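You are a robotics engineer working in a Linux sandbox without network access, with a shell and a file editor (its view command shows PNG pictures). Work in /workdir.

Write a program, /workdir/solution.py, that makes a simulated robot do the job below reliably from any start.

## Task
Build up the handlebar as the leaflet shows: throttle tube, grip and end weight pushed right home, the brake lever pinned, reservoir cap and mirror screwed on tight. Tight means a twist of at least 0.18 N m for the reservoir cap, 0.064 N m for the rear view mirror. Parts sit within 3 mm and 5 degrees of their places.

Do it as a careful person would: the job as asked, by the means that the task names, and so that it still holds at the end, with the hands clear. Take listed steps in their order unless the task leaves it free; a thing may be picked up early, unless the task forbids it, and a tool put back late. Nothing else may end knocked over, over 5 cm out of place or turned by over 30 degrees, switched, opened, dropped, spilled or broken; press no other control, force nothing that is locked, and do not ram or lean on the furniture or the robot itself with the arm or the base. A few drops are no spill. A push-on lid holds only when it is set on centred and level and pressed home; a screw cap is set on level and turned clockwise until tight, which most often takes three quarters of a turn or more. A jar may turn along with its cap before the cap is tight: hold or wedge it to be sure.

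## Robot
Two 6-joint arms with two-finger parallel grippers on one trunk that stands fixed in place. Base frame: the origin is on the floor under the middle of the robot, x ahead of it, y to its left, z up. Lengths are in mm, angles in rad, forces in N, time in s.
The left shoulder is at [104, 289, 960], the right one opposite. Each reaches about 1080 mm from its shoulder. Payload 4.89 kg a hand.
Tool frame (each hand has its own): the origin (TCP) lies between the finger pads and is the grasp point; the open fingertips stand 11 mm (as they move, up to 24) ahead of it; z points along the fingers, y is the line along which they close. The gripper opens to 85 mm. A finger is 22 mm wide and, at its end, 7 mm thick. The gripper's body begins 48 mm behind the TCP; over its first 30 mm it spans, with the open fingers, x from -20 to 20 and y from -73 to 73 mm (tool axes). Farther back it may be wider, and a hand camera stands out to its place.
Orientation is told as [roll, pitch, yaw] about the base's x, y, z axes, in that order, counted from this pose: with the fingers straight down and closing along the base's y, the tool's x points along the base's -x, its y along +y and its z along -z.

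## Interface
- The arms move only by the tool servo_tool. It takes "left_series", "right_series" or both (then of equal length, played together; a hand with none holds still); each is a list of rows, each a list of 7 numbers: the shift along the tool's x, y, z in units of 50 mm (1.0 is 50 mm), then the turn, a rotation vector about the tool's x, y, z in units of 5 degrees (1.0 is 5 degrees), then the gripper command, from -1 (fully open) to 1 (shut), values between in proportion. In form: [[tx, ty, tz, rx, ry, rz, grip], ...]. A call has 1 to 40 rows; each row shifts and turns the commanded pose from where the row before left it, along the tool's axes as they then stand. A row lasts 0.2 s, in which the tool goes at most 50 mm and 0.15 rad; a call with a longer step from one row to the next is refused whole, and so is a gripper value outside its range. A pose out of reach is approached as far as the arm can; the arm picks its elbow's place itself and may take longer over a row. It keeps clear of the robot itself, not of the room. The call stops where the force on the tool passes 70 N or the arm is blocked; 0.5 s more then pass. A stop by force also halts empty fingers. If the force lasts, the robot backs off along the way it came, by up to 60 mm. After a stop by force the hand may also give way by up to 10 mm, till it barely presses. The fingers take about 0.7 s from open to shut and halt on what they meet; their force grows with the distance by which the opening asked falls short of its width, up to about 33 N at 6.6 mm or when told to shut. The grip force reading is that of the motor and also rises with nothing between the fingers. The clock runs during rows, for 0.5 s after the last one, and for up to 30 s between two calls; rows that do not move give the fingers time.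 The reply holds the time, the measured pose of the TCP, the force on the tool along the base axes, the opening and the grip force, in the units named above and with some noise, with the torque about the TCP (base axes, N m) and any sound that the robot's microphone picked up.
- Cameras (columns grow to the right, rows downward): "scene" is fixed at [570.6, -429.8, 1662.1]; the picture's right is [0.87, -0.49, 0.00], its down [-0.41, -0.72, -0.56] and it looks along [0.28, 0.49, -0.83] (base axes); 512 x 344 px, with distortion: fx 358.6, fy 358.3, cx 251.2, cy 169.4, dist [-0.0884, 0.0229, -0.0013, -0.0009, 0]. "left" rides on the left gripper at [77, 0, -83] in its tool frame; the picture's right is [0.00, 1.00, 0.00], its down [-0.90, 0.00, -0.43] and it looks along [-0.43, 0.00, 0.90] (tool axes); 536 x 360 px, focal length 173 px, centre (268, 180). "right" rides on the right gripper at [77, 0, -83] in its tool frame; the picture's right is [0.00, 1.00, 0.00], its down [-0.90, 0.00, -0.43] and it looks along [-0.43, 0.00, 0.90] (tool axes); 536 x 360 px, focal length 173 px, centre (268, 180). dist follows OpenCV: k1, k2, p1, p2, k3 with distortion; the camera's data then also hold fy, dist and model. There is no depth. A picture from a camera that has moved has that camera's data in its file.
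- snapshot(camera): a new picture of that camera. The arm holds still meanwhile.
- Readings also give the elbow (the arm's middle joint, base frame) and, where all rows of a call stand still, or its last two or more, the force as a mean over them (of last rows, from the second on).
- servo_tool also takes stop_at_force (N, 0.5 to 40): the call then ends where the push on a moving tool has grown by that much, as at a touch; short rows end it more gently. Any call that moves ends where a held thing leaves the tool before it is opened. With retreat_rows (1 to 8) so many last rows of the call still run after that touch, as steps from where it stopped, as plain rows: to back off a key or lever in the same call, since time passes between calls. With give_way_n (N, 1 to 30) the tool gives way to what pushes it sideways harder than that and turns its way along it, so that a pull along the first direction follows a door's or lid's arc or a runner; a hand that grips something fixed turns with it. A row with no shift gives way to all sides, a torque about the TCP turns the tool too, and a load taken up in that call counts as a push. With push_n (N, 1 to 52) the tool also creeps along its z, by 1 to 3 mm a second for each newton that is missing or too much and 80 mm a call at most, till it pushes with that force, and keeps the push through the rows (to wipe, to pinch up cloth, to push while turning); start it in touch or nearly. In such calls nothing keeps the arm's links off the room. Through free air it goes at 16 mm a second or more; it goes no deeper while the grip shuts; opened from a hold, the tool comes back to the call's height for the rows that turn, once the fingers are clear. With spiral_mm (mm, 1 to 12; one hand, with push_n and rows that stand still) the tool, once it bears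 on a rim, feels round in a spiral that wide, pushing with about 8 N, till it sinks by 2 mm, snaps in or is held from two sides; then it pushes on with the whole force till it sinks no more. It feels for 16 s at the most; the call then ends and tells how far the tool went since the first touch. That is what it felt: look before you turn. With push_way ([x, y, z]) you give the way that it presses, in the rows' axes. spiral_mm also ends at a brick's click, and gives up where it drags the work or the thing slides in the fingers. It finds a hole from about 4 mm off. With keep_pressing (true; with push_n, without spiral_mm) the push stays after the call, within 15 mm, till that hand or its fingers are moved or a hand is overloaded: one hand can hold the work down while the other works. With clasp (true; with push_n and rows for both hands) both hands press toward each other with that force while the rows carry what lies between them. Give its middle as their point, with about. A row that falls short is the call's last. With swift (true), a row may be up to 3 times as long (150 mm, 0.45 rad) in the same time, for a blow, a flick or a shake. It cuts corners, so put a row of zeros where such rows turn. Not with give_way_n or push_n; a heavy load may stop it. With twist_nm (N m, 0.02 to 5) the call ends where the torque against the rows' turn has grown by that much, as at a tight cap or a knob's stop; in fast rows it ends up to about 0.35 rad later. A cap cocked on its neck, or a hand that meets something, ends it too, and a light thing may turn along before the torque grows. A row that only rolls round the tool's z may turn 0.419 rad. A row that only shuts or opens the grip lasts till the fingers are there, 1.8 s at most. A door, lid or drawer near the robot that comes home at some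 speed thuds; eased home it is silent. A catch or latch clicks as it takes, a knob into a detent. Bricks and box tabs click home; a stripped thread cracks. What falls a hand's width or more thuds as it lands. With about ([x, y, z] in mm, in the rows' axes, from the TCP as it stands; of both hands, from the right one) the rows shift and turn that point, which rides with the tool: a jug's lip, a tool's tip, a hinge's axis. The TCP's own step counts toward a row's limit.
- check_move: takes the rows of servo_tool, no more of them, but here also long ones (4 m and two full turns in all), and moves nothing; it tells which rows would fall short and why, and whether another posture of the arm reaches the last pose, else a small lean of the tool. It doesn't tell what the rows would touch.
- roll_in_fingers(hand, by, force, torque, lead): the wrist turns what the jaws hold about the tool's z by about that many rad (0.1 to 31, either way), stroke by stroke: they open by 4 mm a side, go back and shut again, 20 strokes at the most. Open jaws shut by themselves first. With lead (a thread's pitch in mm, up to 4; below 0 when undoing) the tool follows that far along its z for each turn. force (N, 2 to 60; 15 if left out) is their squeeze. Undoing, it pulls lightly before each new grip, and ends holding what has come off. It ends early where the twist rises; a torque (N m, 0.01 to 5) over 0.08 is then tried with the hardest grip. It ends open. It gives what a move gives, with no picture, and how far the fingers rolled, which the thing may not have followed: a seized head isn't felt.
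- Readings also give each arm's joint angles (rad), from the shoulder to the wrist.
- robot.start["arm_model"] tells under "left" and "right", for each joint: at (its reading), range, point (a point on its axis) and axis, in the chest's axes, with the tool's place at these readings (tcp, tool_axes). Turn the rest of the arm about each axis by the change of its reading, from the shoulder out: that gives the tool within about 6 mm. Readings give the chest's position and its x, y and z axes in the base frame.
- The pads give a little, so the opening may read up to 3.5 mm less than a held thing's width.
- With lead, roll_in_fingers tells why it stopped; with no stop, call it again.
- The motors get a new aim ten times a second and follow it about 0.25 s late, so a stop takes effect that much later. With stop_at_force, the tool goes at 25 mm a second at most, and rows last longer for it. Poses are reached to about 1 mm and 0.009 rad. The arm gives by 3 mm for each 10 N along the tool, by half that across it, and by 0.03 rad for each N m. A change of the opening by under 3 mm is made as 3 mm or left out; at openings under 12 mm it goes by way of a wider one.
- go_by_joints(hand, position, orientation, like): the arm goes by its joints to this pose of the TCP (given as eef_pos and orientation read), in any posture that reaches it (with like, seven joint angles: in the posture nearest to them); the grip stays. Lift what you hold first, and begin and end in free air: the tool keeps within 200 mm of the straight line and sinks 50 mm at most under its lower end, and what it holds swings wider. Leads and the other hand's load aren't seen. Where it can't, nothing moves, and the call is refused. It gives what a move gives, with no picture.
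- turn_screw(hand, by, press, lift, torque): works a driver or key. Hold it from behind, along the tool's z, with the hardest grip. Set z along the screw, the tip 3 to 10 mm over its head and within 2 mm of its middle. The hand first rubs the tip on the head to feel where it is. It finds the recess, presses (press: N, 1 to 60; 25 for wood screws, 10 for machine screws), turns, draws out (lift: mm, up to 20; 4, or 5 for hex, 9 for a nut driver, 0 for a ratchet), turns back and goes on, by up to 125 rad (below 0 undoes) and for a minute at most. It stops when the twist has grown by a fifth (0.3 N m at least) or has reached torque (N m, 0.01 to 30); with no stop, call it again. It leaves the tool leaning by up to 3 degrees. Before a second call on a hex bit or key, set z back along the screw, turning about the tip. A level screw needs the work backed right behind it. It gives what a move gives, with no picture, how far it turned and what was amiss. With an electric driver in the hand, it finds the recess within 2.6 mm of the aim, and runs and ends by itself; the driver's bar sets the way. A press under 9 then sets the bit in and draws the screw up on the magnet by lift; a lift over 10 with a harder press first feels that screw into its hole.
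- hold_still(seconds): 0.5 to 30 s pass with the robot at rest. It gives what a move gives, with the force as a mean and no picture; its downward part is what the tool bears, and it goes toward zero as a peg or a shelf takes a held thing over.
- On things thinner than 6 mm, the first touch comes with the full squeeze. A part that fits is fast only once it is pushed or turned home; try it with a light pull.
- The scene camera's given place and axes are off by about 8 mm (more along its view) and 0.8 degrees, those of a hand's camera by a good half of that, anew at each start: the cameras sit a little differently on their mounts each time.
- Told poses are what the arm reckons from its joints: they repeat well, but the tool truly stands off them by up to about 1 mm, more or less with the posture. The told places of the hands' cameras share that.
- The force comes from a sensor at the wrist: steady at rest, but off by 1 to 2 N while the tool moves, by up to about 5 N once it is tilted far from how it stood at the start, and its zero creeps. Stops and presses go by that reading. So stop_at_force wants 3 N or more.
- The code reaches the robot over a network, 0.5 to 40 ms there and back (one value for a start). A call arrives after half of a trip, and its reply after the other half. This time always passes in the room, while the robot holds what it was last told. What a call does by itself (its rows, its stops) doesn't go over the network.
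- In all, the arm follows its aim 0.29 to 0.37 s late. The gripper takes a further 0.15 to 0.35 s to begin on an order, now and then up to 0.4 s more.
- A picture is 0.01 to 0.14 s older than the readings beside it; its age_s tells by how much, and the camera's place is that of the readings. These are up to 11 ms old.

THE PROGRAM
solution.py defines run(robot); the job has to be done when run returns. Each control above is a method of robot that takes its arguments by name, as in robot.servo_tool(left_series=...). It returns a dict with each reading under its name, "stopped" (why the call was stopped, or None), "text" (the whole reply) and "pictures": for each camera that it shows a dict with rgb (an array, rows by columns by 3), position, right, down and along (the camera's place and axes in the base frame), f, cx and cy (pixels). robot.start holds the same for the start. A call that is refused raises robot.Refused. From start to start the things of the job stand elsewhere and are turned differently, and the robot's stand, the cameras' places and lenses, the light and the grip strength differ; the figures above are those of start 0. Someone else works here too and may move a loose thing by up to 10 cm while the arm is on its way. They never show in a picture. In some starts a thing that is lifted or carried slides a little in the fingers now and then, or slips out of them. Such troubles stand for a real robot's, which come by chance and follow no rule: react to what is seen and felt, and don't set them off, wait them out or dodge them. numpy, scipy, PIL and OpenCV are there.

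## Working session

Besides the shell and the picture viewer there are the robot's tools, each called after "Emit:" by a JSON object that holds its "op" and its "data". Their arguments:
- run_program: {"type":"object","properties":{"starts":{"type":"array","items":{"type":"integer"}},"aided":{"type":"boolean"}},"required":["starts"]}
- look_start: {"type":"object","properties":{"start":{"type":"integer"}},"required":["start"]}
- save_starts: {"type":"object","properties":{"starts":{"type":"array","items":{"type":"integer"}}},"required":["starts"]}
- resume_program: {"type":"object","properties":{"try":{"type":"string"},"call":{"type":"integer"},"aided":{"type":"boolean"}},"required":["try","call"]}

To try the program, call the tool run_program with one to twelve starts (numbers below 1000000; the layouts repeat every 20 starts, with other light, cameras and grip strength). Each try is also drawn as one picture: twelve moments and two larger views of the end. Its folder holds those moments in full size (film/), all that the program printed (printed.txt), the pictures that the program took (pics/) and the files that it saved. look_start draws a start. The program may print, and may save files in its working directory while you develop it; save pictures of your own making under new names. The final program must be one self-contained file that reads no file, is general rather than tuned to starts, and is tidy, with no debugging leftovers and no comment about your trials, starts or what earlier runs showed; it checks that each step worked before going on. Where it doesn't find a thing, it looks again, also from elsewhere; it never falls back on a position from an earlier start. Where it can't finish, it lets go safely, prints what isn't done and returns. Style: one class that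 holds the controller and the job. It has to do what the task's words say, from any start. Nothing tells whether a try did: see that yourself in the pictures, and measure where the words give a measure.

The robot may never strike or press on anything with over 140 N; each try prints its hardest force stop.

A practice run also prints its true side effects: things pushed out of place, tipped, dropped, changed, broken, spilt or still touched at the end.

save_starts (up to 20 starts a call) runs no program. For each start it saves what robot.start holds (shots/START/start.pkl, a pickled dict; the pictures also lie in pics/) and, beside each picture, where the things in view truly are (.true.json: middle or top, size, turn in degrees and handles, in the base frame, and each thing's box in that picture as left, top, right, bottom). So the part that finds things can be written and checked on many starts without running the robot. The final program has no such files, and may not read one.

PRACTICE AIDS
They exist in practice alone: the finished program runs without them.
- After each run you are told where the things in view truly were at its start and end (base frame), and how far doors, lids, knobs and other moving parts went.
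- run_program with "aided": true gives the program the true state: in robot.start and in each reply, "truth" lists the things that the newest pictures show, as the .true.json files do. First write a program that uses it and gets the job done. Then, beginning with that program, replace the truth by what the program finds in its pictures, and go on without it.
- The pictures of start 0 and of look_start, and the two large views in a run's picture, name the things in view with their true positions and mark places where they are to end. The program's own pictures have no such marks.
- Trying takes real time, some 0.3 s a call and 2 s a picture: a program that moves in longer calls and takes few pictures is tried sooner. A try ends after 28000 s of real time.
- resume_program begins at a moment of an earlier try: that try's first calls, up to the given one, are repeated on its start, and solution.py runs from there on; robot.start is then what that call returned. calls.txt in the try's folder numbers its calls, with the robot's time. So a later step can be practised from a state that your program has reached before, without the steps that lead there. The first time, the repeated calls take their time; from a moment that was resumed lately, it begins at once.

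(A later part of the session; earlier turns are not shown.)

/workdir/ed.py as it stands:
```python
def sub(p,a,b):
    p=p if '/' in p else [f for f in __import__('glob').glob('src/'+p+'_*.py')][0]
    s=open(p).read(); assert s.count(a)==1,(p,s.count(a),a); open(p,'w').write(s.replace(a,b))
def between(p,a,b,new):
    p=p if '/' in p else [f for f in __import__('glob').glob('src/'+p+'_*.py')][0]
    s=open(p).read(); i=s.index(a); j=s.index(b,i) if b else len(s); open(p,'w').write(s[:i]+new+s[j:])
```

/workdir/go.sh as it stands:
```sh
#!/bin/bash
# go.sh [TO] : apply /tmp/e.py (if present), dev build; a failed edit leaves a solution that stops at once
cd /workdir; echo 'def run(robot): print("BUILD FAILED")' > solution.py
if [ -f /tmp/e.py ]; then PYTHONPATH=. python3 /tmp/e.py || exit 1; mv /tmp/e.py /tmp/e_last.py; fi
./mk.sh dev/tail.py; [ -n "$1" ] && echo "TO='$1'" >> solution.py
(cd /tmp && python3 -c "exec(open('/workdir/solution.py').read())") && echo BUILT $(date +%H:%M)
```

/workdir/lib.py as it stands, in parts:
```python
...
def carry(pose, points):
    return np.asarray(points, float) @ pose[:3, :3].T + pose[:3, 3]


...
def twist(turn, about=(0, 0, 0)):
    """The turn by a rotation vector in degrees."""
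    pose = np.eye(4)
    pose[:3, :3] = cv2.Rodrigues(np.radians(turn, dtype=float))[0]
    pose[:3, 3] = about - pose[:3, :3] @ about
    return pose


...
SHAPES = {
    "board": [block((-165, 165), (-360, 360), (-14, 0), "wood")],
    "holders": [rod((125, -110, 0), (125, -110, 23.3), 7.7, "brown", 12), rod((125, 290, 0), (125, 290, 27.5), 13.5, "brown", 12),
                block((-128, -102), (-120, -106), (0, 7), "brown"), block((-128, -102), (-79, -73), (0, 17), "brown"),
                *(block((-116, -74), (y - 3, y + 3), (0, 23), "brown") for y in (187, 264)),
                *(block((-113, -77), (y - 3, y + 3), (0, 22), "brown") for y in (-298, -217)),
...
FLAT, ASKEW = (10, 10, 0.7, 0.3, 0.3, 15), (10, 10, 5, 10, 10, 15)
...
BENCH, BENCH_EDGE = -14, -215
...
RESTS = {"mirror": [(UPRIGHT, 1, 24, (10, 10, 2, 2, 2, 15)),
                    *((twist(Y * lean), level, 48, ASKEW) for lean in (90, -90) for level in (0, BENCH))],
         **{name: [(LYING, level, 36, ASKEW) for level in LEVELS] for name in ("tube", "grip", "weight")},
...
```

```bash
cd /workdir && cat src/g_job.py src/z_run.py
```

```text
    # ---- Looking for things

    def survey(self):
        """Finds the board and the jig, how the cameras truly sit, and then the leaflet and the parts."""
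        views = self.overview(0)
        pose = self.find_board(views)
        self.things.update({name: placed(name, pose) for name in ("board", "bench", "holders", "jig")})
        board, jig = self.things["board"], self.things["jig"]
        mounts = [(self.mounts[hand], (5, 5, 5, 0.5, 0.5, 0.5)) for hand in HANDS]
        self.fit(views, [(board, (30, 30, 30, 0.3, 0.3, 5)), *mounts], (16, 10, 6, 3))
        jig.pose = board.pose
        for hand in HANDS:
            outward = SIDE[hand] * Y
            spot = carry(board.pose, [[-70, 0, 40]]) + 130 * outward
            for toward, side in ((Z, outward), (Z + 0.7 * outward, outward), (Z - 0.8 * X, -X),
                                 (Z - 0.5 * outward, -outward), (Z, -outward)):
                views.append(self.viewpoint(hand, spot, toward, 290, side))
            self.park(hand)
        self.fit(views, [(board, (10, 10, 10, 0.1, 0.1, 2)), *mounts], (10, 5, 3))
        jig.pose = board.pose
        self.fit(views, [(board, STEADY), (jig, (10, 10, 1, 0.1, 0.1, 3)), *mounts], (5, 3, 2, 2))
        self.things["bench"].pose = self.things["holders"].pose = board.pose
        if min(self.score(board), self.score(jig)) < FOUND:
            raise RuntimeError("the board with the jig was not found")
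        views = views[:2] + views[2::2]
        self.settle(self.find_leaflet(views), views, 10, 0)
        for name in ("grip", "tube", "weight", "lever", "mirror", "cap", "diaphragm", "plate", "pin"):
            self.scan(name, views)

    def overview(self, round_):
        """Views from high over the bench, from other places in each round."""
        views = []
        for hand in HANDS:
            self.park(OTHER[hand])
            for x, y, lean in [[(740, 190, 0)], [(700, 60, 10), (720, 380, 0)], [(620, 250, -10), (800, 280, 30)]][round_ % 3]:
                self.go(hand, shift(x, SIDE[hand] * y, 1130 - 40 * (round_ > 0)) @ twist(Y * -lean) @ DOWN)
                views.append(self.snap(hand))
        self.park(HANDS[-1])
        return views

    def scan(self, name, views, vain=()):
        """Seeks a part all over the bench, but for spots that were looked at in vain; from afar a weak likeness will do."""
        self.things.pop(name, None)
        board, holder = self.things["board"].pose, PARTS[name].holder
        guesses = self.search(name, views, board[:3, 3], (300, 640), 4 if name == "pin" else 5, vain)
        if holder is not None and not vain:
            guesses.append(placed(name, board @ holder))
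        if self.origin is not None and len(vain) < 2:
            guesses += self.on_jig(name, self.home(name)[:3, 3])
        return self.settle(guesses, views, 5, FAINT)

    def close_views(self, points):
        """Views of some points from three sides, by the hand that is nearer to them."""
        hand = min(HANDS, key=lambda side: np.linalg.norm(self.shoulders[side] - points.mean(0)))
        self.park(OTHER[hand])
        gap = 130 + np.ptp(points, axis=0).max() / 2
        outward = SIDE[hand] * Y
        return [self.viewpoint(hand, points, toward, gap, -X) for toward in (Z - 0.9 * X - 0.3 * outward, Z + 0.2 * X, Z + outward)]

    def locate(self, name):
        """Looks closely at a part where it was last seen, and all over the bench if it is not there. Gives the views."""
        vain = []
        for round_ in range(1, 8):
            if name not in self.things and not self.scan(name, self.overview(round_), vain):
                continue
            known = self.things[name]
            middle = carry(known.pose, known.middle)
            views = self.close_views(self.spots(known))
            self.settle([placed(name, known.pose, known.slack), *self.on_jig(name, middle)], views, 5, 0)
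            if self.depth_left(name) is None or self.score(self.things[name]) < FOUND:
                extent = 60 + np.ptp(cloud(name), axis=0).max()
                guesses = [self.things[name], placed(name, self.things[name].pose),
                           *self.search(name, views, middle, (extent, extent), 3)]
                if not self.settle(guesses, views, 4):
                    del self.things[name]
                    vain.append(middle)
                    continue
            thing = self.things[name]
            if self.depth_left(name) is not None:
                self.fit(views, [(thing, thing.slack), (self.things["jig"], STEADY), *((view, DRIFT) for view in views[1:])], (3, 2, 2))
            if np.linalg.norm(carry(thing.pose, thing.middle) - middle) < 30:
                return views
        raise RuntimeError(f"the {name} is nowhere to be seen")

    def spots(self, thing):
        points = cloud(thing.name)
        return carry(self.where(thing), points[::len(points) // 40 + 1])

    def on_jig(self, name, near):
        """Guesses at a part that is at home or on its way in, if that is near."""
        home, way = self.home(name), self.things["jig"].pose[:3, :3] @ PARTS[name].ready
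        if np.linalg.norm(home[:3, 3] - near) > 260:
            return []
        way = way * (1, 1, name != "lever")
        parts = np.arange(0, np.linalg.norm(way) - 10, 8)
        rest, slack = (home @ twist(X * 2), IN_JAWS) if name == "lever" else (home, ON_BAR if name in SLID else IN_BORE)
        yaws = range(0, 360, 30 if name == "mirror" else 360)
        return [placed(name, shift(unit(way) * part) @ rest @ twist(Z * yaw), slack) for part, yaw in product(parts, yaws)]

    def offset(self, name, pose=None):
        """How far a part is from its place, in the axes of that place, and by how many degrees it is askew."""
        error = inverse(self.home(name)) @ (self.where(self.things[name]) if pose is None else pose)
        return error[:3, 3], angle(error[:3, 1], Y) if name == "lever" else angle(error[:3, 2], Z)

    def depth_left(self, name):
        """How much farther a part that has started on its way in has to go; None if it has not started."""
        off, askew = self.offset(name)
        if name == "lever":
            return np.linalg.norm(off) if np.linalg.norm(off) < 25 and askew < 25 else None
        started = np.hypot(*off[:2]) < 6 and -5 < off[2] < np.linalg.norm(PARTS[name].ready) - 12 and askew < 25
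        return off[2] if started else None

    def seated(self, name):
        off, askew = self.offset(name)
        return abs(off[2]) < 1.8 and np.hypot(*off[:2]) < (2 if name == "lever" else 3.5) and askew < 4.5

    # ---- Taking and leaving parts

    def confirm(self, thing, hand, views):
        """Takes a new view and refines a resting part's pose with it; the part must still be there."""
        views.append(self.snap(hand))
        self.fit(views, [(thing, thing.slack), *((view, DRIFT) for view in views if view.camera != hand)], (4, 2, 2))
        if thing.counts[-1] > 8 and thing.scores[-1] < 0.5 * self.score(thing):
            raise RuntimeError(f"the {thing.name} is no longer where it was seen")

    def close_on(self, name, hand, grasp):
        self.grasp[hand] = grasp
        self.set_fingers(hand, grasp.squeeze)
        if abs(self.width(hand) - grasp.width) > 3.5:
            raise RuntimeError(f"the fingers closed to {self.width(hand)} mm on the {name}")

    def take(self, name, plan, views):
        """Goes to a part, checks that it is still there, and closes the fingers on it."""
        thing, hand, grasp = self.things[name], plan.hand, plan.grasp
        self.uses[hand, id(grasp)] += 1
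        if not self.grasp[OTHER[hand]]:
            self.park(OTHER[hand])
        self.set_fingers(hand, grasp.opening)
        self.go(hand, self.backed(hand, plan.tool))
        tool, thing.pose = plan.tool, plan.tool @ inverse(grasp.pose)
        for gap in (12, 0):
            before = carry(thing.pose, thing.middle)
            self.confirm(thing, hand, views)
            tool = shift(carry(thing.pose, thing.middle) - before) @ tool
            self.slide(hand, tool @ shift(Z * -gap), stop_at_force=6)
            if (inverse(tool) @ self.tool(hand))[2, 3] < -gap - 3:
                raise RuntimeError(f"the fingers met something before the {name}")
        self.confirm(thing, hand, views)
        self.close_on(name, hand, grasp)
        if name in ROUND:
            thing.pose = frame(thing.pose[:3, 3], thing.pose[:3, 2], (tool @ inverse(grasp.pose))[:3, 0])
        held = inverse(self.tool(hand)) @ thing.pose
        pinch = carry(held @ grasp.pose, Z * (fingertip(grasp.width) - 5))
        squared = twist(swing((held @ grasp.pose)[:3, 1], Y), pinch) @ held
        if self.depth_left(name) is None and not self.grasp[OTHER[hand]]:
            self.origin = thing.pose
        thing.hand, thing.pose = hand, shift(Y * -pinch[1]) @ squared

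    def lift(self, thing, away=LIFT):
        self.slide(thing.hand, shift(away) @ self.tool(thing.hand), PARTS[thing.name].pace / 3)
        self.check_hold(thing, [self.snap(thing.hand)])

    def check_hold(self, thing, views):
        """Finds how a held part lies in the fingers and, where another hand looks on, where the jig is against it."""
        hand, name = thing.hand, thing.name
        loose = [(self.things["jig"], STEADY), *((view, DRIFT) for view in views[1:])]
        if views[1:]:
            self.fit(views, loose, (7, 4, 2))
        if self.width(hand) > self.grasp[hand].width - 4:
            self.settle([placed(name, thing.pose, slack, hand) for slack in (FIRM, HELD)], views, 5, 0)
            held, pads = self.things[name], Z * fingertip(self.width(hand))
            if held.scores[held.counts > 15].min(initial=1) < SURE:
                slips = product((0, -10, 10), (0, 8), (0, -8, 8, -20, 20, -35, 35))
                self.settle([placed(name, shift(x, 0, z) @ twist(Y * turn, pads) @ thing.pose, HELD, hand) for x, z, turn in slips],
                            views, 6, self.score(held) + 0.08)
            held = self.things[name]
            if self.score(held) > FOUND - 0.08:
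                if views[1:]:
                    self.fit(views, [(held, FIRM), *loose], (2, 2))
                if gap_to(held.pose, SHAPES[name], pads + np.mgrid[-11:12:2, :1, -38:1:2].reshape(3, -1).T) < 1:
                    return
                held.pose, held.hand, held.slack = self.where(held), None, ASKEW
        raise RuntimeError(f"the {name} is not in the {hand} hand")

    def let_go(self, hand):
        """Opens the fingers off what they hold and backs the hand away."""
        thing = self.load(hand)
        if thing:
            thing.pose, thing.hand, thing.slack = self.where(thing), None, ASKEW
        if self.grasp[hand]:
            self.set_fingers(hand, self.grasp[hand].opening)
            self.grasp[hand] = None
        self.back_off(hand)

    def backed(self, hand, tool):
        """A tool pose drawn back along the fingers, by STANDOFF where the arm reaches that."""
        poses = [tool @ shift(Z * -gap) for gap in (STANDOFF, 40, 25)]
        return next((pose for pose in poses if self.spare(hand, [pose]) > 0), poses[-1])

    def back_off(self, hand):
        self.slide(hand, self.backed(hand, self.tool(hand)), 12)

    def bring(self, thing, pose, away):
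        """Carries a held part to where it stands off a pose by away."""
        hand, name = thing.hand, thing.name
        grasp = self.grasp[hand]._replace(pose=inverse(thing.pose))
        tool = self.roomiest(name, hand, grasp, self.stations(name, hand, grasp, pose, away), -4)[1]
        if tool is None:
            raise RuntimeError(f"the {name} cannot be set in as it lies in the fingers")
        self.go(hand, shift(away) @ tool)

    def move_over(self, name, views):
        """Lays a part down where and as it can be taken to the jig, and tells whether it could."""
        thing, options = self.things[name], PARTS[name].grasps + MAKESHIFT.get(name, [])
        places = islice(self.resting_places(name), 6) if self.plan(name, [(thing.pose, LIFT)], options) else []
        for pose in places:
            plan = self.plan(name, [(thing.pose, LIFT), (pose, LIFT)], options)
            if plan:
                self.take(name, plan, views)
                self.lift(thing)
                self.bring(self.things[name], pose, LIFT)
                self.push(plan.hand, -Z, LIFT[2] + 4, 3)
                self.let_go(plan.hand)
                return True
        return False

    def hand_over(self, name, views):
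        """Lifts a part with one hand and passes it to the other, which then holds it as it goes on the jig."""
        thing = self.things[name]
        pairs = [pair for giver in HANDS
                 for pair in product(self.plans(name, (thing.pose, LIFT), PASSING.get(name, []), giver)[:5],
                                     self.plans(name, self.home_stop(name), PARTS[name].grasps, OTHER[giver])[:8])]
        pairs.sort(key=lambda pair: pair[0].cost + pair[1].cost)
        first, second = next(((first, second) for first, second in pairs
                              if self.meeting(name, first.hand, first.grasp, second.grasp)), (None, None))
        if first is None:
            raise RuntimeError(f"no hand can take the {name} as it lies")
        self.take(name, first, views)
        self.lift(thing)
        held = self.things[name]
        tools = self.meeting(name, first.hand, first.grasp._replace(pose=inverse(held.pose)), second.grasp)
        if tools is None:
            raise RuntimeError(f"the {name} cannot be passed on as it lies in the fingers")
        self.go(first.hand, tools[0])
        views = [self.snap(first.hand)]
        self.check_hold(held, views)
        held, planned = self.things[name], tools[0] @ held.pose
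        views.append(self.viewpoint(second.hand, self.spots(held), Z - tools[1][:3, 2]))
        second.tool = self.where(held) @ inverse(planned) @ tools[1]
        self.things[name] = placed(name, self.where(held), OFFERED)
        try:
            self.take(name, second, views)
        except (RuntimeError, self.robot.Refused):
            self.things[name] = held
            raise
        self.let_go(first.hand)
        self.park(first.hand)
        self.check_hold(self.things[name], [self.snap(second.hand)])

    # ---- Setting parts in

    def push(self, hand, way, length, force, step=3):
        """Moves along a way till the push grows by force, and tells whether it did."""
        return self.slide(hand, shift(unit(way) * length) @ self.tool(hand), step, stop_at_force=force)

    def aligned(self, thing, offset):
        """The tool pose that puts a held part square to its place and off it by offset (in the jig's axes)."""
        home, pose = self.home(thing.name), self.where(thing)
        if thing.name in ROUND:
            home = frame(home[:3, 3], home[:3, 2], pose[:3, 0])
        return shift(self.things["jig"].pose[:3, :3] @ offset) @ home @ inverse(thing.pose)

    def line_up(self, name):
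        """Holds a part ready before its place, watched by both cameras till it stands right."""
        part, hand, jig = PARTS[name], self.things[name].hand, self.things["jig"]
        self.reserved[hand] = [self.aligned(self.things[name], part.ready * 0)]
        mouth = carry(jig.pose, part.home[:3, 3] + part.ready - unit(part.ready) * 8) + ring(X * 0, Z, 7, 12)
        for _ in range(3):
            across = unit(np.cross(Z, (self.tool(hand) @ CAMERA)[:3, 3] - mouth[0]))
            across *= np.sign(across @ (self.shoulders[OTHER[hand]] - mouth[0]))
            toward = jig.pose[:3, :3] @ part.watch if part.watch else across + 0.6 * Z
            views = [self.snap(hand)]
            for turn in (0, SIDE[hand] * 75) if name == "mirror" else (0,):
                with suppress(RuntimeError):
                    views.append(self.viewpoint(OTHER[hand], mouth, carry(twist(Z * turn), toward), 150))
            self.check_hold(self.things[name], views)
            goal, tool = self.aligned(self.things[name], part.ready), self.tool(hand)
            self.slide(hand, goal, 4)
            if np.linalg.norm((goal - tool)[:3, 3]) < 3 and np.linalg.norm(turn_of(inverse(tool) @ goal)) < 2:
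                break
        self.reserved[hand] = []

    def feed(self, name, force, enough):
        """Moves a held part in along its axis till it meets force, feeling round the mouth till it is in far enough."""
        thing, axis = self.things[name], self.home(name)[:3, 2]
        hand, start = thing.hand, self.tool(thing.hand)
        for aside in [X * 0, *ring(X * 0, axis, 1.3, 6)]:
            if aside.any():
                gap = (self.tool(hand) - start)[:3, 3] @ axis + 6
                self.slide(hand, shift(axis * 6) @ self.tool(hand))
                self.slide(hand, shift(axis * gap + aside) @ start)
            self.push(hand, -axis, self.offset(name)[0][2] + (-5 - PARTS[name].short if name in SLID else 3), force)
            if self.offset(name)[0][2] < enough:
                return True
        return False

    def straighten(self, name):
        """Turns a held part that has started along the bar square to it, about its leading end."""
        thing = self.things[name]
        self.slide(thing.hand, self.aligned(thing, Y * -self.offset(name)[0][2]), 2)

    def seat_lever(self):
        """Lays the lever's eye on the lower jaw and moves it into the corner of the perch, where the holes meet."""
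        hand, axes = self.things["lever"].hand, self.things["jig"].pose[:3, :3]
        for axis, way, force in ((2, -1, 3), (1, 1, 7), (0, -1, 4)):
            for _ in range(2):
                self.push(hand, way * axes[:, axis], abs(self.offset("lever")[0][axis]) + 4, force, 2)
                if way * self.offset("lever")[0][axis] > -1:
                    break
            if abs(self.offset("lever")[0][axis]) > 2.5:
                self.slide(hand, shift(axes @ (1, -30 - self.offset("lever")[0][1], 0.5)) @ self.tool(hand), 4)
                return False
            if axis == 2:
                self.slide(hand, shift(Z * 0.4) @ self.tool(hand))
        return True

    def set_in(self, name):
        """Carries a held part to the jig and sets it in, lining it up anew if it does not go."""
        hand = self.things[name].hand
        self.bring(self.things[name], *self.home_stop(name))
        for _ in range(3):
            self.line_up(name)
            ready = self.tool(hand)
            if self.seat_lever() if name == "lever" else self.feed(name, *ENTRY[name]):
                return
            self.slide(hand, ready, 4)
        raise RuntimeError(f"the {name} does not go in")

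    def push_home(self, name):
        """Pushes a held part along the bar till it stops, the last bit slowly."""
        hand, axis = self.things[name].hand, self.home(name)[:3, 2]
        if self.offset(name)[1] > 2:
            self.straighten(name)
        depth = self.offset(name)[0][2]
        if depth < 7 or not self.push(hand, -axis, depth - 5, 16):
            self.push(hand, -axis, 16, 13, 1)

    def fetch(self, name, views):
        """Takes a part from where it is, be that part way in, and brings it home."""
        thing, started = self.things[name], self.depth_left(name) is not None
        if started and name in SLID:
            plan = self.plan(name, [(thing.pose, self.home(name)[:3, 3] - thing.pose[:3, 3])], PUSHING.get(name))
        else:
            away = self.things["jig"].pose[:3, :3] @ (PARTS[name].ready * (1, 1, name != "lever")) if started else LIFT
            plan = self.plan(name, [(thing.pose, away), self.home_stop(name)])
        if plan:
            self.take(name, plan, views)
        elif self.move_over(name, views):
            return
        else:
            self.hand_over(name, views)
        if not (started and name in SLID):
            if plan:
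                self.lift(thing, away)
            self.set_in(name)
        if name in SLID and (started or not PARTS[name].short):
            self.push_home(name)
        self.let_go(self.things[name].hand)

    def press(self, name):
        """Presses a part that has started on its way down, with shut fingertips."""
        thing, top = self.things[name], Z * cloud(name)[:, 2].max()
        spot = carry(thing.pose, top * (name != "diaphragm") + Z * 3 * (name == "diaphragm")) + Z * (fingertip(0) + 12)
        obstacles = self.obstacles("left", (name, "right"))
        tools = [(self.spare(hand, [tool]) + 5 * self.clearance(hand, [shift(Z * -14) @ tool], 0, obstacles), hand, tool)
                 for hand in HANDS for tool in (shift(spot) @ twist(Z * yaw) @ DOWN for yaw in range(0, 360, 45))]
        _, hand, tool = max(tools, key=lambda entry_: entry_[0])
        self.park(OTHER[hand])
        self.set_fingers(hand, 0)
        self.go(hand, tool)
        self.push(hand, -Z, 16 + self.depth_left(name), 12, 1.5)
        self.back_off(hand)

    # ---- Screwing parts tight

    def screw(self, name, views):
        """Takes a part that stands on its thread straight from above and turns it till it is tight."""
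        pose = self.things[name].pose
        plan = self.plan(name, [(twist(swing(pose[:3, 2], Z), pose[:3, 3]) @ pose, LIFT, 0)])
        if plan is None:
            raise RuntimeError(f"no hand reaches the {name} from above")
        if name == "cap":
            self.screw_cap(plan, views)
        else:
            self.screw_mirror(plan, views)
        self.tight.add(name)

    def screw_cap(self, plan, views):
        """Rolls the cap in the fingers till it is tight; one that got tight short of its place is undone first."""
        hand, cap = plan.hand, self.things["cap"]
        self.take("cap", plan, views)
        cap.pose, cap.hand = self.home("cap"), None
        if "cap" in self.tight:
            self.tight.remove("cap")
            self.reply.update(self.robot.roll_in_fingers(hand=hand, by=-8, force=40, lead=-2.4))
            self.push(hand, -Z, 10, 4)
        for _ in range(4):
            self.reply.update(self.robot.roll_in_fingers(hand=hand, by=8, force=25, torque=0.3, lead=2.4))
            self.opening[hand] = self.width(hand)
            if "torque" in (self.reply["stopped"] or ""):
                self.let_go(hand)
                return
        raise RuntimeError("the cap does not get tight")

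    def raised(self, hand, tool):
        """A tool pose lifted over the mirror, leaning as far toward the shoulder as the arm needs to reach it."""
        axis = unit(np.cross(tool[:3, 3] - self.shoulders[hand], Z))
        poses = [shift(Z * (52 + 0.7 * lean)) @ twist(axis * lean, tool[:3, 3]) @ tool for lean in range(0, 21, 4)]
        return next((pose for pose in poses if self.spare(hand, [pose]) > 10), poses[-1])

    def screw_mirror(self, plan, views):
        """Turns the mirror by its head in half turns; between them the open hand rises over it and rolls back."""
        hand, mirror, stem = plan.hand, self.things["mirror"], self.home("mirror")[:3, 3]
        self.take("mirror", plan, views)
        tool = self.tool(hand)
        for _ in range(12):
            room = int(np.clip(150 - self.posture(hand, tool)[1], 2, 180))
            stroke = [twist(Z * -turn, stem) @ tool for turn in range(2, room + 1, 2)]
            if self.follow(hand, stroke, twist_nm=0.12):
                self.follow(hand, [self.tool(hand) @ twist(Z * 0.2 * step) for step in (1, 2, 3, 3, 3)])
                if abs(self.reply[hand + "_moment"][2]) > 0.12:
                    self.let_go(hand)
                    return
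                tool = self.tool(hand)
                continue
            tool = twist(Z * 180, stem) @ stroke[-1]
            self.set_fingers(hand, 60)
            self.slide(hand, self.raised(hand, stroke[-1]), 12)
            self.slide(hand, self.raised(hand, tool), 45)
            self.slide(hand, tool, stop_at_force=6)
            mirror.pose = inverse(tool) @ stroke[-1] @ mirror.pose
            self.close_on("mirror", hand, plan.grasp)
        raise RuntimeError("the mirror does not get tight")

    # ---- The job

    def free(self, hand):
        """Frees a hand after a step that went wrong, laying down what it may still hold."""
        thing, self.reserved[hand] = self.load(hand), []
        if thing and self.depth_left(thing.name) is None and self.width(hand) > self.grasp[hand].width - 4:
            self.set_fingers(hand, self.grasp[hand].squeeze)
            for pose in [*islice(self.resting_places(thing.name), 3), self.origin]:
                with suppress(RuntimeError):
                    self.bring(thing, pose, LIFT)
                    break
            self.push(hand, -Z, lowest(thing.name, inverse(self.things["board"].pose) @ self.where(thing)) - BENCH + 4, 3)
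        if self.grasp[hand] or self.clearance(hand, [self.tool(hand)], self.width(hand), self.obstacles(hand)) < 15:
            self.let_go(hand)

    @contextmanager
    def attempt(self):
        try:
            yield
        except (RuntimeError, self.robot.Refused) as trouble:
            print(f"Trying anew: {trouble}.")
            for hand in sorted(HANDS, key=lambda side: (self.load(side) is not None, self.grasp[side] is not None)):
                self.free(hand)
                with suppress(RuntimeError):
                    self.park(hand)

    def lay_pin_ready(self):
        """A pin that lies behind the bar is moved to a handy place before the lever is in the way."""
        for _ in range(4):
            with self.attempt():
                views = self.locate("pin")
                pose = inverse(self.things["board"].pose) @ self.things["pin"].pose
                if angle(pose[:3, 2], Z) < 20 or pose[0, 3] < -60 or not self.move_over("pin", views):
                    return

    def build(self, name):
        """Gets one part into its place, going by what it finds each time that it looks."""
        last = None
        for _ in range(12):
            with self.attempt():
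                views = self.locate(name)
                started = self.depth_left(name) is not None
                if self.seated(name) and name not in SCREWED - self.tight:
                    self.done.add(name)
                    return
                if started and name in SCREWED and (name in self.tight or self.offset(name)[1] < 4.5):
                    self.screw(name, views)
                elif started and name in ("pin", "diaphragm", "plate") and last != "press":
                    last = "press"
                    self.press(name)
                elif name == "pin" and not started and last == "fetch":
                    last = "check the lever"
                    self.done.discard("lever")
                    self.build("lever")
                else:
                    last = "fetch"
                    self.fetch(name, views)
        raise RuntimeError(f"the {name} is not in its place")

    def run(self):
        try:
            self.survey()
            for name in PARTS:
                if name == "lever":
                    self.lay_pin_ready()
                self.build(name)
        except (RuntimeError, self.robot.Refused) as trouble:
            print(f"Stopped: {trouble}. Not done: {', '.join(name for name in PARTS if name not in self.done)}.")
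        for hand in HANDS:
            with suppress(RuntimeError):
                self.park(hand)


def run(robot):
    Handlebar(robot).run()
```

```bash
cd /workdir && cat t45.py t19.py t44.py; cat dev/tail.py | head -80; ls runs 2>/dev/null | tail -3; ls -d */ | head -20
```

```text
exec(open('t19.py').read())
ims=[]
for a in sys.argv[1:]:
    name,run,l=a.split(':'); ids=list(map(int,l.split(','))); h,_=load(run,ids[-1]); views=[V(h,run,i) for i in ids]; h.things.pop(name,None)
    T=truths(views).get(name); c=np.array(T['centre']); far=len(ids)!=3; B=h.things['board'].pose
    ext=60+np.ptp(cloud(name),axis=0).max(); args=(B[:3,3],(300,760),5) if far else (c+(10,10,0),(ext,ext),3)
    for f in (h.search,h.tumble):
        t0=time.time(); g=f(name,views,*args); t1=time.time()
        if not h.settle(g,views,5,0): print('none'); continue
        t=h.things[name]; print(name,run[-2:],f.__name__,len(g),f'{h.score(t):.2f}',(centre(t)-c).round(),round(angle(t.pose[:3,2],Z)),T['tilt'],f'{t1-t0:.1f} {time.time()-t1:.1f}s')
        ims.append(draw(h,views[1],[t],sc=2,at=c,size=(200,140))); h.things.pop(name)
tile(ims,4)
exec(open('off.py').read())
def load(run,i,n=9):
    h=Handlebar(Fake(n)); d=pickle.load(open(f'runs/{run}/v{i:03d}.pkl','rb')); st=d['state']
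    h.things={k:SimpleNamespace(**t) for k,t in st['things'].items()}; h.wood=st['wood']; h.opening=st['opening']; vars(h).update(st.get('extra',{})); h.grasp={k:g and Grasp(*g) for k,g in st.get('grasp',h.grasp).items()}
    for k,p in st['mounts'].items(): h.mounts[k].pose=p
    return h,mkview(h,f'runs/{run}/v{i:03d}.pkl')
def V(h,run,i): return mkview(h,f'runs/{run}/v{i:03d}.pkl')
def why(h,name,stop,grasps=None,top=1):
  part=PARTS[name]
  for hand in HANDS:
    for gi,g in enumerate(grasps or part.grasps):
        st=h.stations(name,hand,g,*stop); best=None
        for cost,(tool,backed,away) in st[:12]:
            legs=[([tool,*h.line(hand,tool,backed,12)],g.opening),([tool,*h.line(hand,tool,away,25)],g.width)]
            gaps={k:round(min(h.clearance(hand,p,o,[(h.where(t),SHAPES[k])]) for p,o in legs),1) for k,t in h.things.items() if k!=name}
            if best is None or min(gaps.values())>best[0]: best=(min(gaps.values()),cost,tool,gaps)
        if best: print(hand[0],gi,len(st),round(best[1]),best[2][:3,2].round(1),{k:float(v) for k,v in best[3].items() if v<4})
exec(open('t19.py').read())
run,i,name=sys.argv[1],int(sys.argv[2]),sys.argv[3]
h,v=load(run,i); th=h.things[name]; B=h.things['board'].pose
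print('at',carry(inverse(B),centre(th)),th.pose[:3,2],'leaflet',(inverse(B)@h.things['leaflet'].pose)[:3,3],turn_of(h.things['leaflet'].pose))
for tag,opts in (('own',PARTS[name].grasps),('make',MAKESHIFT.get(name,[])),('pass',PASSING.get(name,[]))):
  for hand in HANDS:
    for gi,g in enumerate(opts):
        st=h.stations(name,hand,g,th.pose,LIFT); best=None
        for cost,(tool,backed,away) in st[:14]:
            gaps={k:round(h.clearance(hand,[tool],g.opening,[(h.where(t),SHAPES[k])]),1) for k,t in h.things.items() if k!=name}
            if best is None or min(gaps.values())>best[0]: best=(min(gaps.values()),cost,tool,gaps)
        if best and best[0]>float(sys.argv[4]): print(tag,hand[0],gi,len(st),round(best[1]),best[2][:3,2].round(1),{k:float(v) for k,v in best[3].items() if v<2})
print('plan',h.plan(name,[(th.pose,LIFT)],PARTS[name].grasps+MAKESHIFT.get(name,[])))

import pickle, time, base64, zlib, traceback
np.set_printoptions(precision=1, suppress=True, linewidth=200)
NAMES={'throttle tube':'tube','rubber grip':'grip','bar end weight':'weight','brake lever':'lever','pivot pin':'pin','rubber diaphragm':'diaphragm','diaphragm plate':'plate','reservoir cap':'cap','rear view mirror':'mirror','handlebar leaflet':'leaflet','handlebar':'jig'}
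class Spy:
    def __init__(s, robot): s.r = robot; s.start = robot.start; s.Refused = robot.Refused; s.n = 0; s.truth = {}
    def __getattr__(s, k):
        def f(**a):
            o = getattr(s.r, k)(**a); s.n += 1; s.last = o
            if k == 'snapshot':
                for t in o.get('truth') or []:
                    if t['name'] in NAMES: s.truth[NAMES[t['name']]] = (s.n, t)
            else: s.moved = s.n
            return o
        return f
LOG = open('log.txt', 'w')
def log(*a): LOG.write(' '.join(str(x) for x in a) + '\n'); LOG.flush()
def mid(name, pose):
    P = np.vstack([p.points for p in SHAPES[name]]); return carry(pose, (P.min(0) + P.max(0)) / 2)
class Dev(Handlebar):
    cur = None; nv = 0
    def state(s):
        return dict(things={k: dict(vars(t)) for k, t in s.things.items()}, mounts={k: m.pose for k, m in s.mounts.items()}, wood=s.wood, opening=dict(s.opening),
                    extra={k: v for k, v in vars(s).items() if k in ('tight', 'done', 'origin')}, grasp={k: g and tuple(g) for k, g in s.grasp.items()})
    def restore(s, d):
        s.things = {k: SimpleNamespace(**t) for k, t in d['things'].items()}; s.wood = d['wood']; s.opening = d['opening']; s.done = set(BEFORE()); vars(s).update(d.get('extra', {}))
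        for k, p in d['mounts'].items(): s.mounts[k].pose = p
    def snap(s, hand):
        v = super().snap(hand); s.nv += 1
        pickle.dump(dict(rgb=v.rgb.astype(np.uint8), camera=hand, state=s.state(), cur=s.cur, reply={**{k: x for k, x in s.reply.items() if k not in ('pictures', 'text', 'arm_model')}, 'truth': s.robot.last.get('truth')}), open(f'v{s.nv:03d}.pkl', 'wb'))
        return v
    def follow(s, hand, poses, **k):
        r = super().follow(hand, poses, **k); t = s.reply.get('text', '')
        if (r and 'by as much as was asked' not in r and 'grew by the amount' not in r) or 'reach' in t or 'sound' in t or 'short' in t or 'leant' in t: log(f'[{s.robot.n}] STOP', hand, r, '|', [l for l in t.split('\n') if 'leant' in l or 'reach' in l or 'sound' in l or 'short' in l])
        e = (s.tool(hand) - poses[-1])[:3, 3]
        if not r and np.linalg.norm(e) > 3 and 'stop_at_force' not in k: log(f'[{s.robot.n}] MISS', hand, e, len(poses), )
        return r
    def let_go(s, hand):
        if s.cur == 'mirror': log('   F', s.force(hand), np.array(s.reply[hand + '_moment']).round(2).tolist())
        super().let_go(hand)
    def note(s, tag):
        t = s.things.get(s.cur); o = f"[{s.robot.n} v{s.nv} {s.reply['time_s']:.0f}s] {s.cur} {tag}"
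        if t is not None and 'jig' in s.things:
            off, askew = s.offset(s.cur)
            o += f" off {off} {askew:.1f}" if np.linalg.norm(off) < 170 and (t.hand or s.depth_left(s.cur) is not None) else f" at {mid(s.cur, s.where(t)) - s.things['board'].pose[:3, 3]} tilt {angle(s.where(t)[:3, 2], Z):.0f}"
            if hasattr(t, 'scores'): o += ' s' + ','.join(f'{x:.2f}/{c:.0f}'[1:] for x, c in zip(t.scores, t.counts))
            if t.hand: o += f" {t.hand[0]} w{s.width(t.hand)} F{s.force(t.hand)}"
            n, tr = s.robot.truth.get(s.cur, (-1, None))
            if n > s.robot.moved: o += f" ERR {mid(s.cur, s.where(t)) - tr['centre']} tilt {tr['tilt']}"
        log(o)
    def build(s, name):
        if name == TO: raise RuntimeError('dev stop')
        s.cur = name; pickle.dump((s.robot.moved, s.state()), open(f'state_{name}.pkl', 'wb')); t = time.process_time()
        try: return super().build(name)
        finally: log(f'== {name} cpu {time.process_time() - t:.0f}')
    def lay_pin_ready(s):
        if FROM in list(PARTS)[3:]: return
        s.cur = 'pin'; pickle.dump((s.robot.moved, s.state()), open('state_lay.pkl', 'wb')); super().lay_pin_ready()
def wrap(k):
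    f = getattr(Dev, k)
    def g(s, *a, **kw):
        try: r = f(s, *a, **kw)
        except RuntimeError as e: s.note(f'{k} FAILED {e}'); raise
        s.note(k + (f' {r}' if isinstance(r, (bool, np.bool_)) else '')); return r
    setattr(Dev, k, g)
for k in 'locate confirm take check_hold line_up push feed move_over let_go scan ease_grip seat_lever start_grip press screw_cap screw_mirror free nudge straighten hand_over'.split():
    if hasattr(Handlebar, k): wrap(k)
STATE = None
FROM = None
TO = None
def BEFORE(): return list(PARTS)[:list(PARTS).index(FROM.replace('lay', 'lever'))]
def run(robot):
    h = Dev(Spy(robot)); h.robot.moved = 0
    try:
        if STATE is None: h.run()
        else:
            h.restore(pickle.loads(zlib.decompress(base64.b64decode(STATE)))); h.survey = lambda: None
            build = h.build; skip = BEFORE()
            h.build = lambda name: skip.remove(name) if name in skip else build(name)
            h.run()
066_start39
066_start40
066_start44
dev/
pics/
runs/
shots/
src/
start0/
v/
```

```bash
cd /workdir && cat > /tmp/e.py <<'EOF'
from ed import *
sub('c','''for lean in (90, -90) for level in (0, BENCH))],''','''for lean in (90, -90) for level in (0, BENCH)),
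                    *((twist(X * lean), level, 48, ASKEW) for lean in (72, -68) for level in (0, BENCH))],''')
EOF
./go.sh; python3 - <<'EOF'
exec(open('/workdir/off.py').read())
for l in (66,68,70,72,74,-66,-68,-70,-72):
    P=[carry(twist(X*l),p.points)[:,2].min().round(1) for p in SHAPES['mirror']]; print(l,P)
EOF
timeout 500 python3 t45.py mirror:066_start30:182,183,184 mirror:066_start30:173,174,175,176 mirror:066_start38:182,183,184,185
```

```text
BUILT 06:45
66 [np.float64(11.3), np.float64(8.5), np.float64(31.3), np.float64(-4.1), np.float64(-1.9)]
68 [np.float64(6.9), np.float64(7.5), np.float64(28.5), np.float64(-4.2), np.float64(-2.4)]
70 [np.float64(2.4), np.float64(6.5), np.float64(25.6), np.float64(-4.2), np.float64(-2.8)]
72 [np.float64(-2.1), np.float64(5.5), np.float64(22.8), np.float64(-4.3), np.float64(-3.3)]
74 [np.float64(-6.6), np.float64(4.4), np.float64(19.9), np.float64(-4.3), np.float64(-3.7)]
-66 [np.float64(2.1), np.float64(8.5), np.float64(30.7), np.float64(-4.1), np.float64(-1.9)]
-68 [np.float64(-2.3), np.float64(7.5), np.float64(27.9), np.float64(-4.2), np.float64(-2.4)]
-70 [np.float64(-7.0), np.float64(6.5), np.float64(25.1), np.float64(-4.2), np.float64(-2.8)]
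-72 [np.float64(-11.6), np.float64(5.5), np.float64(22.3), np.float64(-4.3), np.float64(-3.3)]
mirror 30 search 10 0.49 [-0. -0. -1.] 68 68 4.7 0.5s
mirror 30 tumble 20 0.24 [  47. -156.   78.] 80 68 2.5 0.7s
mirror 30 search 22 0.18 [-298.   46.  -18.] 94 68 4.6 0.7s
mirror 30 tumble 20 0.34 [-19. -32.  16.] 149 68 2.7 0.8s
mirror 38 search 27 0.46 [ 1.  0. -0.] 72 73 5.0 1.2s
mirror 38 tumble 20 0.35 [  4. -71.  -7.] 16 73 2.9 0.8s
```

View /workdir/v/a.png

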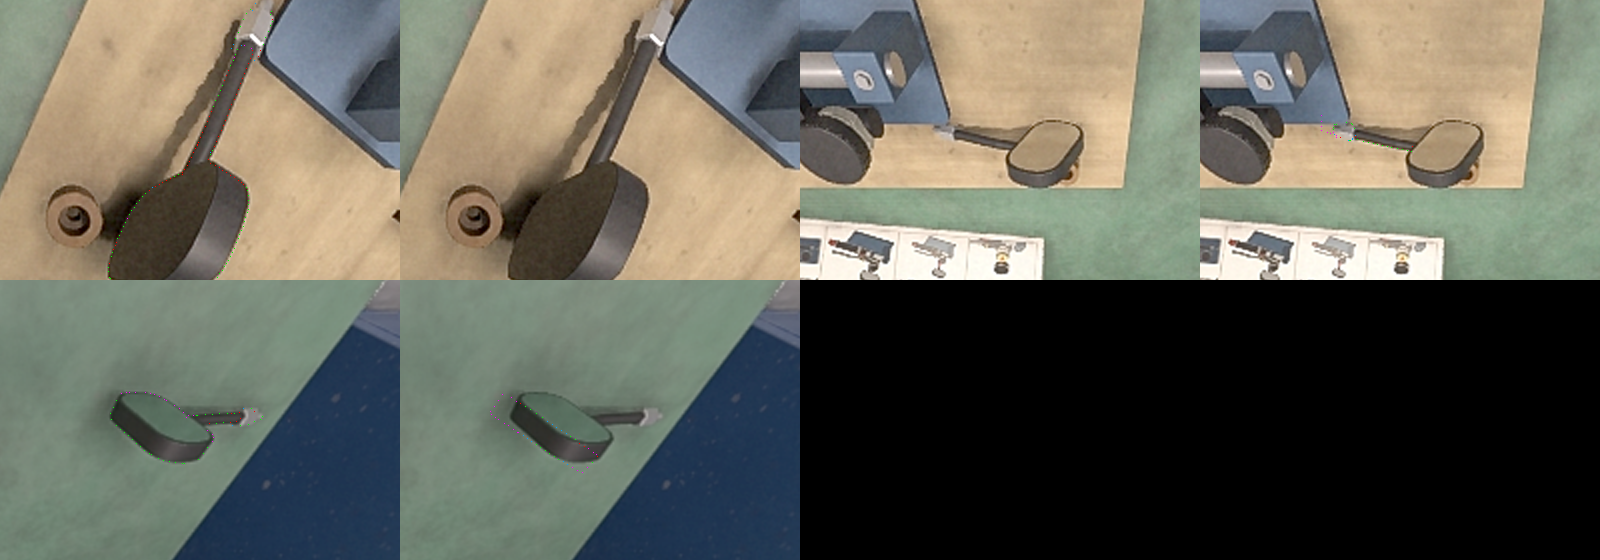

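```bash
cd /workdir; cat l.sh; ./l.sh runs/066_start30 mirror 170 | head -50
```

```text
#!/bin/bash
# l.sh run grep [cut] : short log
cd /workdir; grep -v '^  \|scan True\|confirm at\|^Traceback' runs/$1/log.txt | grep -E "${2:-.}" | grep -v 'let_go\| free \|move_over at' | sed -E 's/ +/ /g; s/\[ /[/g; s/\. / /g; s/\.\]/]/g; s/ \]/]/g; s/^\[[0-9]+ (v[0-9]+) [0-9]+s\]/\1/; s/; the commanded pose.*//; s/check_hold/hold/' | cut -c1-${3:-130}grep: runs/runs/066_start30/log.txt: No such file or directory
```

```bash
cd /workdir && ./l.sh 066_start27 lever 150 | head -40; ./l.sh 066_start25 pin 150 | head -12;  ./l.sh 066_start29 diaph 150 | head -14
```

```text
DROPS cap pin lever
v139 lever locate at [108 -234 14.5] tilt 0 s.65/164,.54/173,.61/152 ERR [0.9 0.6 -1.3] tilt 0
v142 lever take at [107.4 -235.6 16.2] tilt 0 s.59/167,.51/171,.61/160,.71/185,.71/198,.69/195 r w10.8 F[0 0.2 0]
v143 lever hold at [107.3 -236.8 56.1] tilt 0 s.60/134 r w10.8 F[-0.4 0.4 -1.1] ERR [0.2 -2.2 0.4] tilt 0
v143 lever DROP off [1.7 -29.5 11.1] 0.2 s.60/134 r w10.8 F[0.2 0.2 -1.3]
v149 lever locate at [235.8 23.8 -13.6] tilt 53 s.40/127,.73/88,.24/36 ERR [182.7 69.4 -56.4] tilt 28
v149 lever move_over False at [235.8 23.8 -13.6] tilt 53 s.40/127,.73/88,.24/36 ERR [182.7 69.4 -56.4] tilt 28
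v149 lever hand_over FAILED no hand can take the lever as it lies at [235.8 23.8 -13.6] tilt 53 s.40/127,.73/88,.24/36 ERR [182.7 69.4 -56.4] tilt 28
v168 lever locate at [233 7.8 -11.9] tilt 47 s.48/151,.49/131,.46/129 ERR [179.8 53.4 -54.7] tilt 28
v168 lever move_over False at [233 7.8 -11.9] tilt 47 s.48/151,.49/131,.46/129 ERR [179.8 53.4 -54.7] tilt 28
v168 lever hand_over FAILED no hand can take the lever as it lies at [233 7.8 -11.9] tilt 47 s.48/151,.49/131,.46/129 ERR [179.8 53.4 -54.7] tilt 28
v171 lever locate at [233.5 1 -12.5] tilt 44 s.36/138,.35/138,.63/81 ERR [180.4 46.6 -55.3] tilt 28
v171 lever move_over False at [233.5 1 -12.5] tilt 44 s.36/138,.35/138,.63/81 ERR [180.4 46.6 -55.3] tilt 28
v171 lever hand_over FAILED no hand can take the lever as it lies at [233.5 1 -12.5] tilt 44 s.36/138,.35/138,.63/81 ERR [180.4 46.6 -55.3] tilt 28
v184 lever locate at [227.8 25.4 2.2] tilt 104 s.43/159,.44/159,.46/145 ERR [174.7 71 -40.6] tilt 28
v184 lever move_over False at [227.8 25.4 2.2] tilt 104 s.43/159,.44/159,.46/145 ERR [174.7 71 -40.6] tilt 28
v184 lever hand_over FAILED no hand can take the lever as it lies at [227.8 25.4 2.2] tilt 104 s.43/159,.44/159,.46/145 ERR [174.7 71 -40.6] tilt 28
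v187 lever locate at [226.7 11.7 -4.8] tilt 51 s.60/97,.37/88,.28/75 ERR [173.5 57.2 -47.6] tilt 28
v187 lever move_over False at [226.7 11.7 -4.8] tilt 51 s.60/97,.37/88,.28/75 ERR [173.5 57.2 -47.6] tilt 28
v187 lever hand_over FAILED no hand can take the lever as it lies at [226.7 11.7 -4.8] tilt 51 s.60/97,.37/88,.28/75 ERR [173.5 57.2 -47.6] tilt 28
v190 lever locate at [221.1 7.5 0.7] tilt 48 s.43/118,.43/168,.43/171 ERR [167.9 53.1 -42.1] tilt 28
v190 lever move_over False at [221.1 7.5 0.7] tilt 48 s.43/118,.43/168,.43/171 ERR [167.9 53.1 -42.1] tilt 28
v190 lever hand_over FAILED no hand can take the lever as it lies at [221.1 7.5 0.7] tilt 48 s.43/118,.43/168,.43/171 ERR [167.9 53.1 -42.1] tilt 28
v196 lever locate at [245.8 148.5 1.9] tilt 108 s.39/123,.44/172,.42/167 ERR [192.7 194.1 -40.9] tilt 28
v196 lever move_over False at [245.8 148.5 1.9] tilt 108 s.39/123,.44/172,.42/167 ERR [192.7 194.1 -40.9] tilt 28
v196 lever hand_over FAILED no hand can take the lever as it lies at [245.8 148.5 1.9] tilt 108 s.39/123,.44/172,.42/167 ERR [192.7 194.1 -40.9] tilt 
v205 lever locate at [210.6 -103.5 -3.3] tilt 53 s.39/135,.66/95,.40/132 ERR [157.5 -57.9 -46.1] tilt 28
v205 lever move_over False at [210.6 -103.5 -3.3] tilt 53 s.39/135,.66/95,.40/132 ERR [157.5 -57.9 -46.1] tilt 28
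v205 lever hand_over FAILED no hand can take the lever as it lies at [210.6 -103.5 -3.3] tilt 53 s.39/135,.66/95,.40/132 ERR [157.5 -57.9 -46.1] tilt 
v208 lever locate at [206.5 -103.4 0] tilt 48 s.44/161,.36/165,.44/165 ERR [153.3 -57.8 -42.8] tilt 28
v208 lever move_over False at [206.5 -103.4 0] tilt 48 s.44/161,.36/165,.44/165 ERR [153.3 -57.8 -42.8] tilt 28
v208 lever hand_over FAILED no hand can take the lever as it lies at [206.5 -103.4 0] tilt 48 s.44/161,.36/165,.44/165 ERR [153.3 -57.8 -42.8] tilt 28
v214 lever locate at [228.5 40.4 0.6] tilt 117 s.44/168,.44/170,.53/99 ERR [175.4 86 -42.2] tilt 28
v214 lever move_over False at [228.5 40.4 0.6] tilt 117 s.44/168,.44/170,.53/99 ERR [175.4 86 -42.2] tilt 28
v214 lever hand_over FAILED no hand can take the lever as it lies at [228.5 40.4 0.6] tilt 117 s.44/168,.44/170,.53/99 ERR [175.4 86 -42.2] tilt 28
v217 lever locate at [233.5 43.7 -6.6] tilt 98 s.42/68,.44/59,.44/49 ERR [180.3 89.3 -49.4] tilt 28
v217 lever move_over False at [233.5 43.7 -6.6] tilt 98 s.42/68,.44/59,.44/49 ERR [180.3 89.3 -49.4] tilt 28
v217 lever hand_over FAILED no hand can take the lever as it lies at [233.5 43.7 -6.6] tilt 98 s.42/68,.44/59,.44/49 ERR [180.3 89.3 -49.4] tilt 28
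== lever cpu 136
v70 pin locate at [183.7 -97.7 -7.9] tilt 76 s.78/35,.70/48,.70/49 ERR [0.2 -0.1 0.5] tilt 80
v70 pin move_over False at [183.7 -97.7 -7.9] tilt 76 s.78/35,.70/48,.70/49 ERR [0.2 -0.1 0.5] tilt 80
v85 pin locate at [184.7 -97.2 -9.3] tilt 75 s.72/26,.64/34,.46/34 ERR [1.2 0.4 -0.8] tilt 80
v85 pin move_over False at [184.7 -97.2 -9.3] tilt 75 s.72/26,.64/34,.46/34 ERR [1.2 0.4 -0.8] tilt 80
v85 pin hand_over FAILED no hand can take the pin as it lies at [184.7 -97.2 -9.3] tilt 75 s.72/26,.64/34,.46/34 ERR [1.2 0.4 -0.8] tilt 80
v88 pin locate at [184.8 -97.5 -9.1] tilt 77 s.79/26,.63/34,.40/33 ERR [1.3 0 -0.7] tilt 80
v94 lever hand_over FAILED no hand can take the pin as it lies off [0 0 0] 0.0 s.61/138,.66/156,.66/144 ERR [-0.3 0.2 2.6] tilt 2
v103 lever hand_over FAILED no hand can take the pin as it lies off [0 0 0] 0.0 s.62/138,.63/151,.65/150 ERR [-0.5 0.5 2.7] tilt 2
v112 lever hand_over FAILED no hand can take the pin as it lies off [0 0 0] 0.0 s.64/137,.65/151,.64/151 ERR [-0.3 0.1 2.7] tilt 2
v121 lever hand_over FAILED no hand can take the pin as it lies off [-0 0 0] 0.0 s.63/139,.65/151,.62/149 ERR [-0.4 0.4 2.9] tilt 2
v130 lever hand_over FAILED no hand can take the pin as it lies off [0 0 0] 0.0 s.63/138,.64/154,.65/149 ERR [-0.5 -0 2.9] tilt 2
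== pin cpu 108
DROPS grip plate diaphragm
v94 diaphragm locate at [-27.1 279.4 6.2] tilt 0 s.65/73,.78/71,.65/71 ERR [0.1 -0.1 -0.3] tilt 0
v97 diaphragm take at [-27.2 279.1 6.2] tilt 0 s.65/73,.76/71,.65/69,.72/69,.57/76,.52/67 l w11.2 F[-0.3 -0.2 2]
v98 diaphragm hold at [-26.7 279.2 46.3] tilt 0 s.58/68 l w11.2 F[-0.3 -0.7 -0.3] ERR [0.4 0.7 -0.2] tilt 1
v98 diaphragm DROP off [-9 21.1 26.7] 0.3 s.58/68 l w11.2 F[-0.3 -0.3 -0.6]
v99 diaphragm hold FAILED the diaphragm is not in the left hand off [-10.7 21.2 39.6] 2.0 s.28/48 l w10.9 F[-0.5 -0.3 -0.3] ERR [-15.7 -38.8 137] tilt
v99 diaphragm push True at [-115.1 20.7 16.4] tilt 0 s.28/48 l w10.9 F[-0.7 0.2 1.2]
v109 diaphragm locate at [47.1 170.2 16.4] tilt 180 s.70/66,.68/95,.70/66 ERR [-0.7 0.7 -0.1] tilt 180
v109 diaphragm move_over False at [47.1 170.2 16.4] tilt 180 s.70/66,.68/95,.70/66 ERR [-0.7 0.7 -0.1] tilt 180
v109 diaphragm hand_over FAILED no hand can take the diaphragm as it lies at [47.1 170.2 16.4] tilt 180 s.70/66,.68/95,.70/66 ERR [-0.7 0.7 -0.1] tilt
v112 diaphragm locate at [47.2 170 16.3] tilt 180 s.69/65,.71/93,.71/66 ERR [-0.7 0.5 -0.2] tilt 180
v112 diaphragm move_over False at [47.2 170 16.3] tilt 180 s.69/65,.71/93,.71/66 ERR [-0.7 0.5 -0.2] tilt 180
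v112 diaphragm hand_over FAILED no hand can take the diaphragm as it lies at [47.2 170 16.3] tilt 180 s.69/65,.71/93,.71/66 ERR [-0.7 0.5 -0.2] tilt 1
v115 diaphragm locate at [47.3 169.9 16.2] tilt 180 s.71/67,.70/94,.66/67 ERR [-0.5 0.3 -0.3] tilt 180
```

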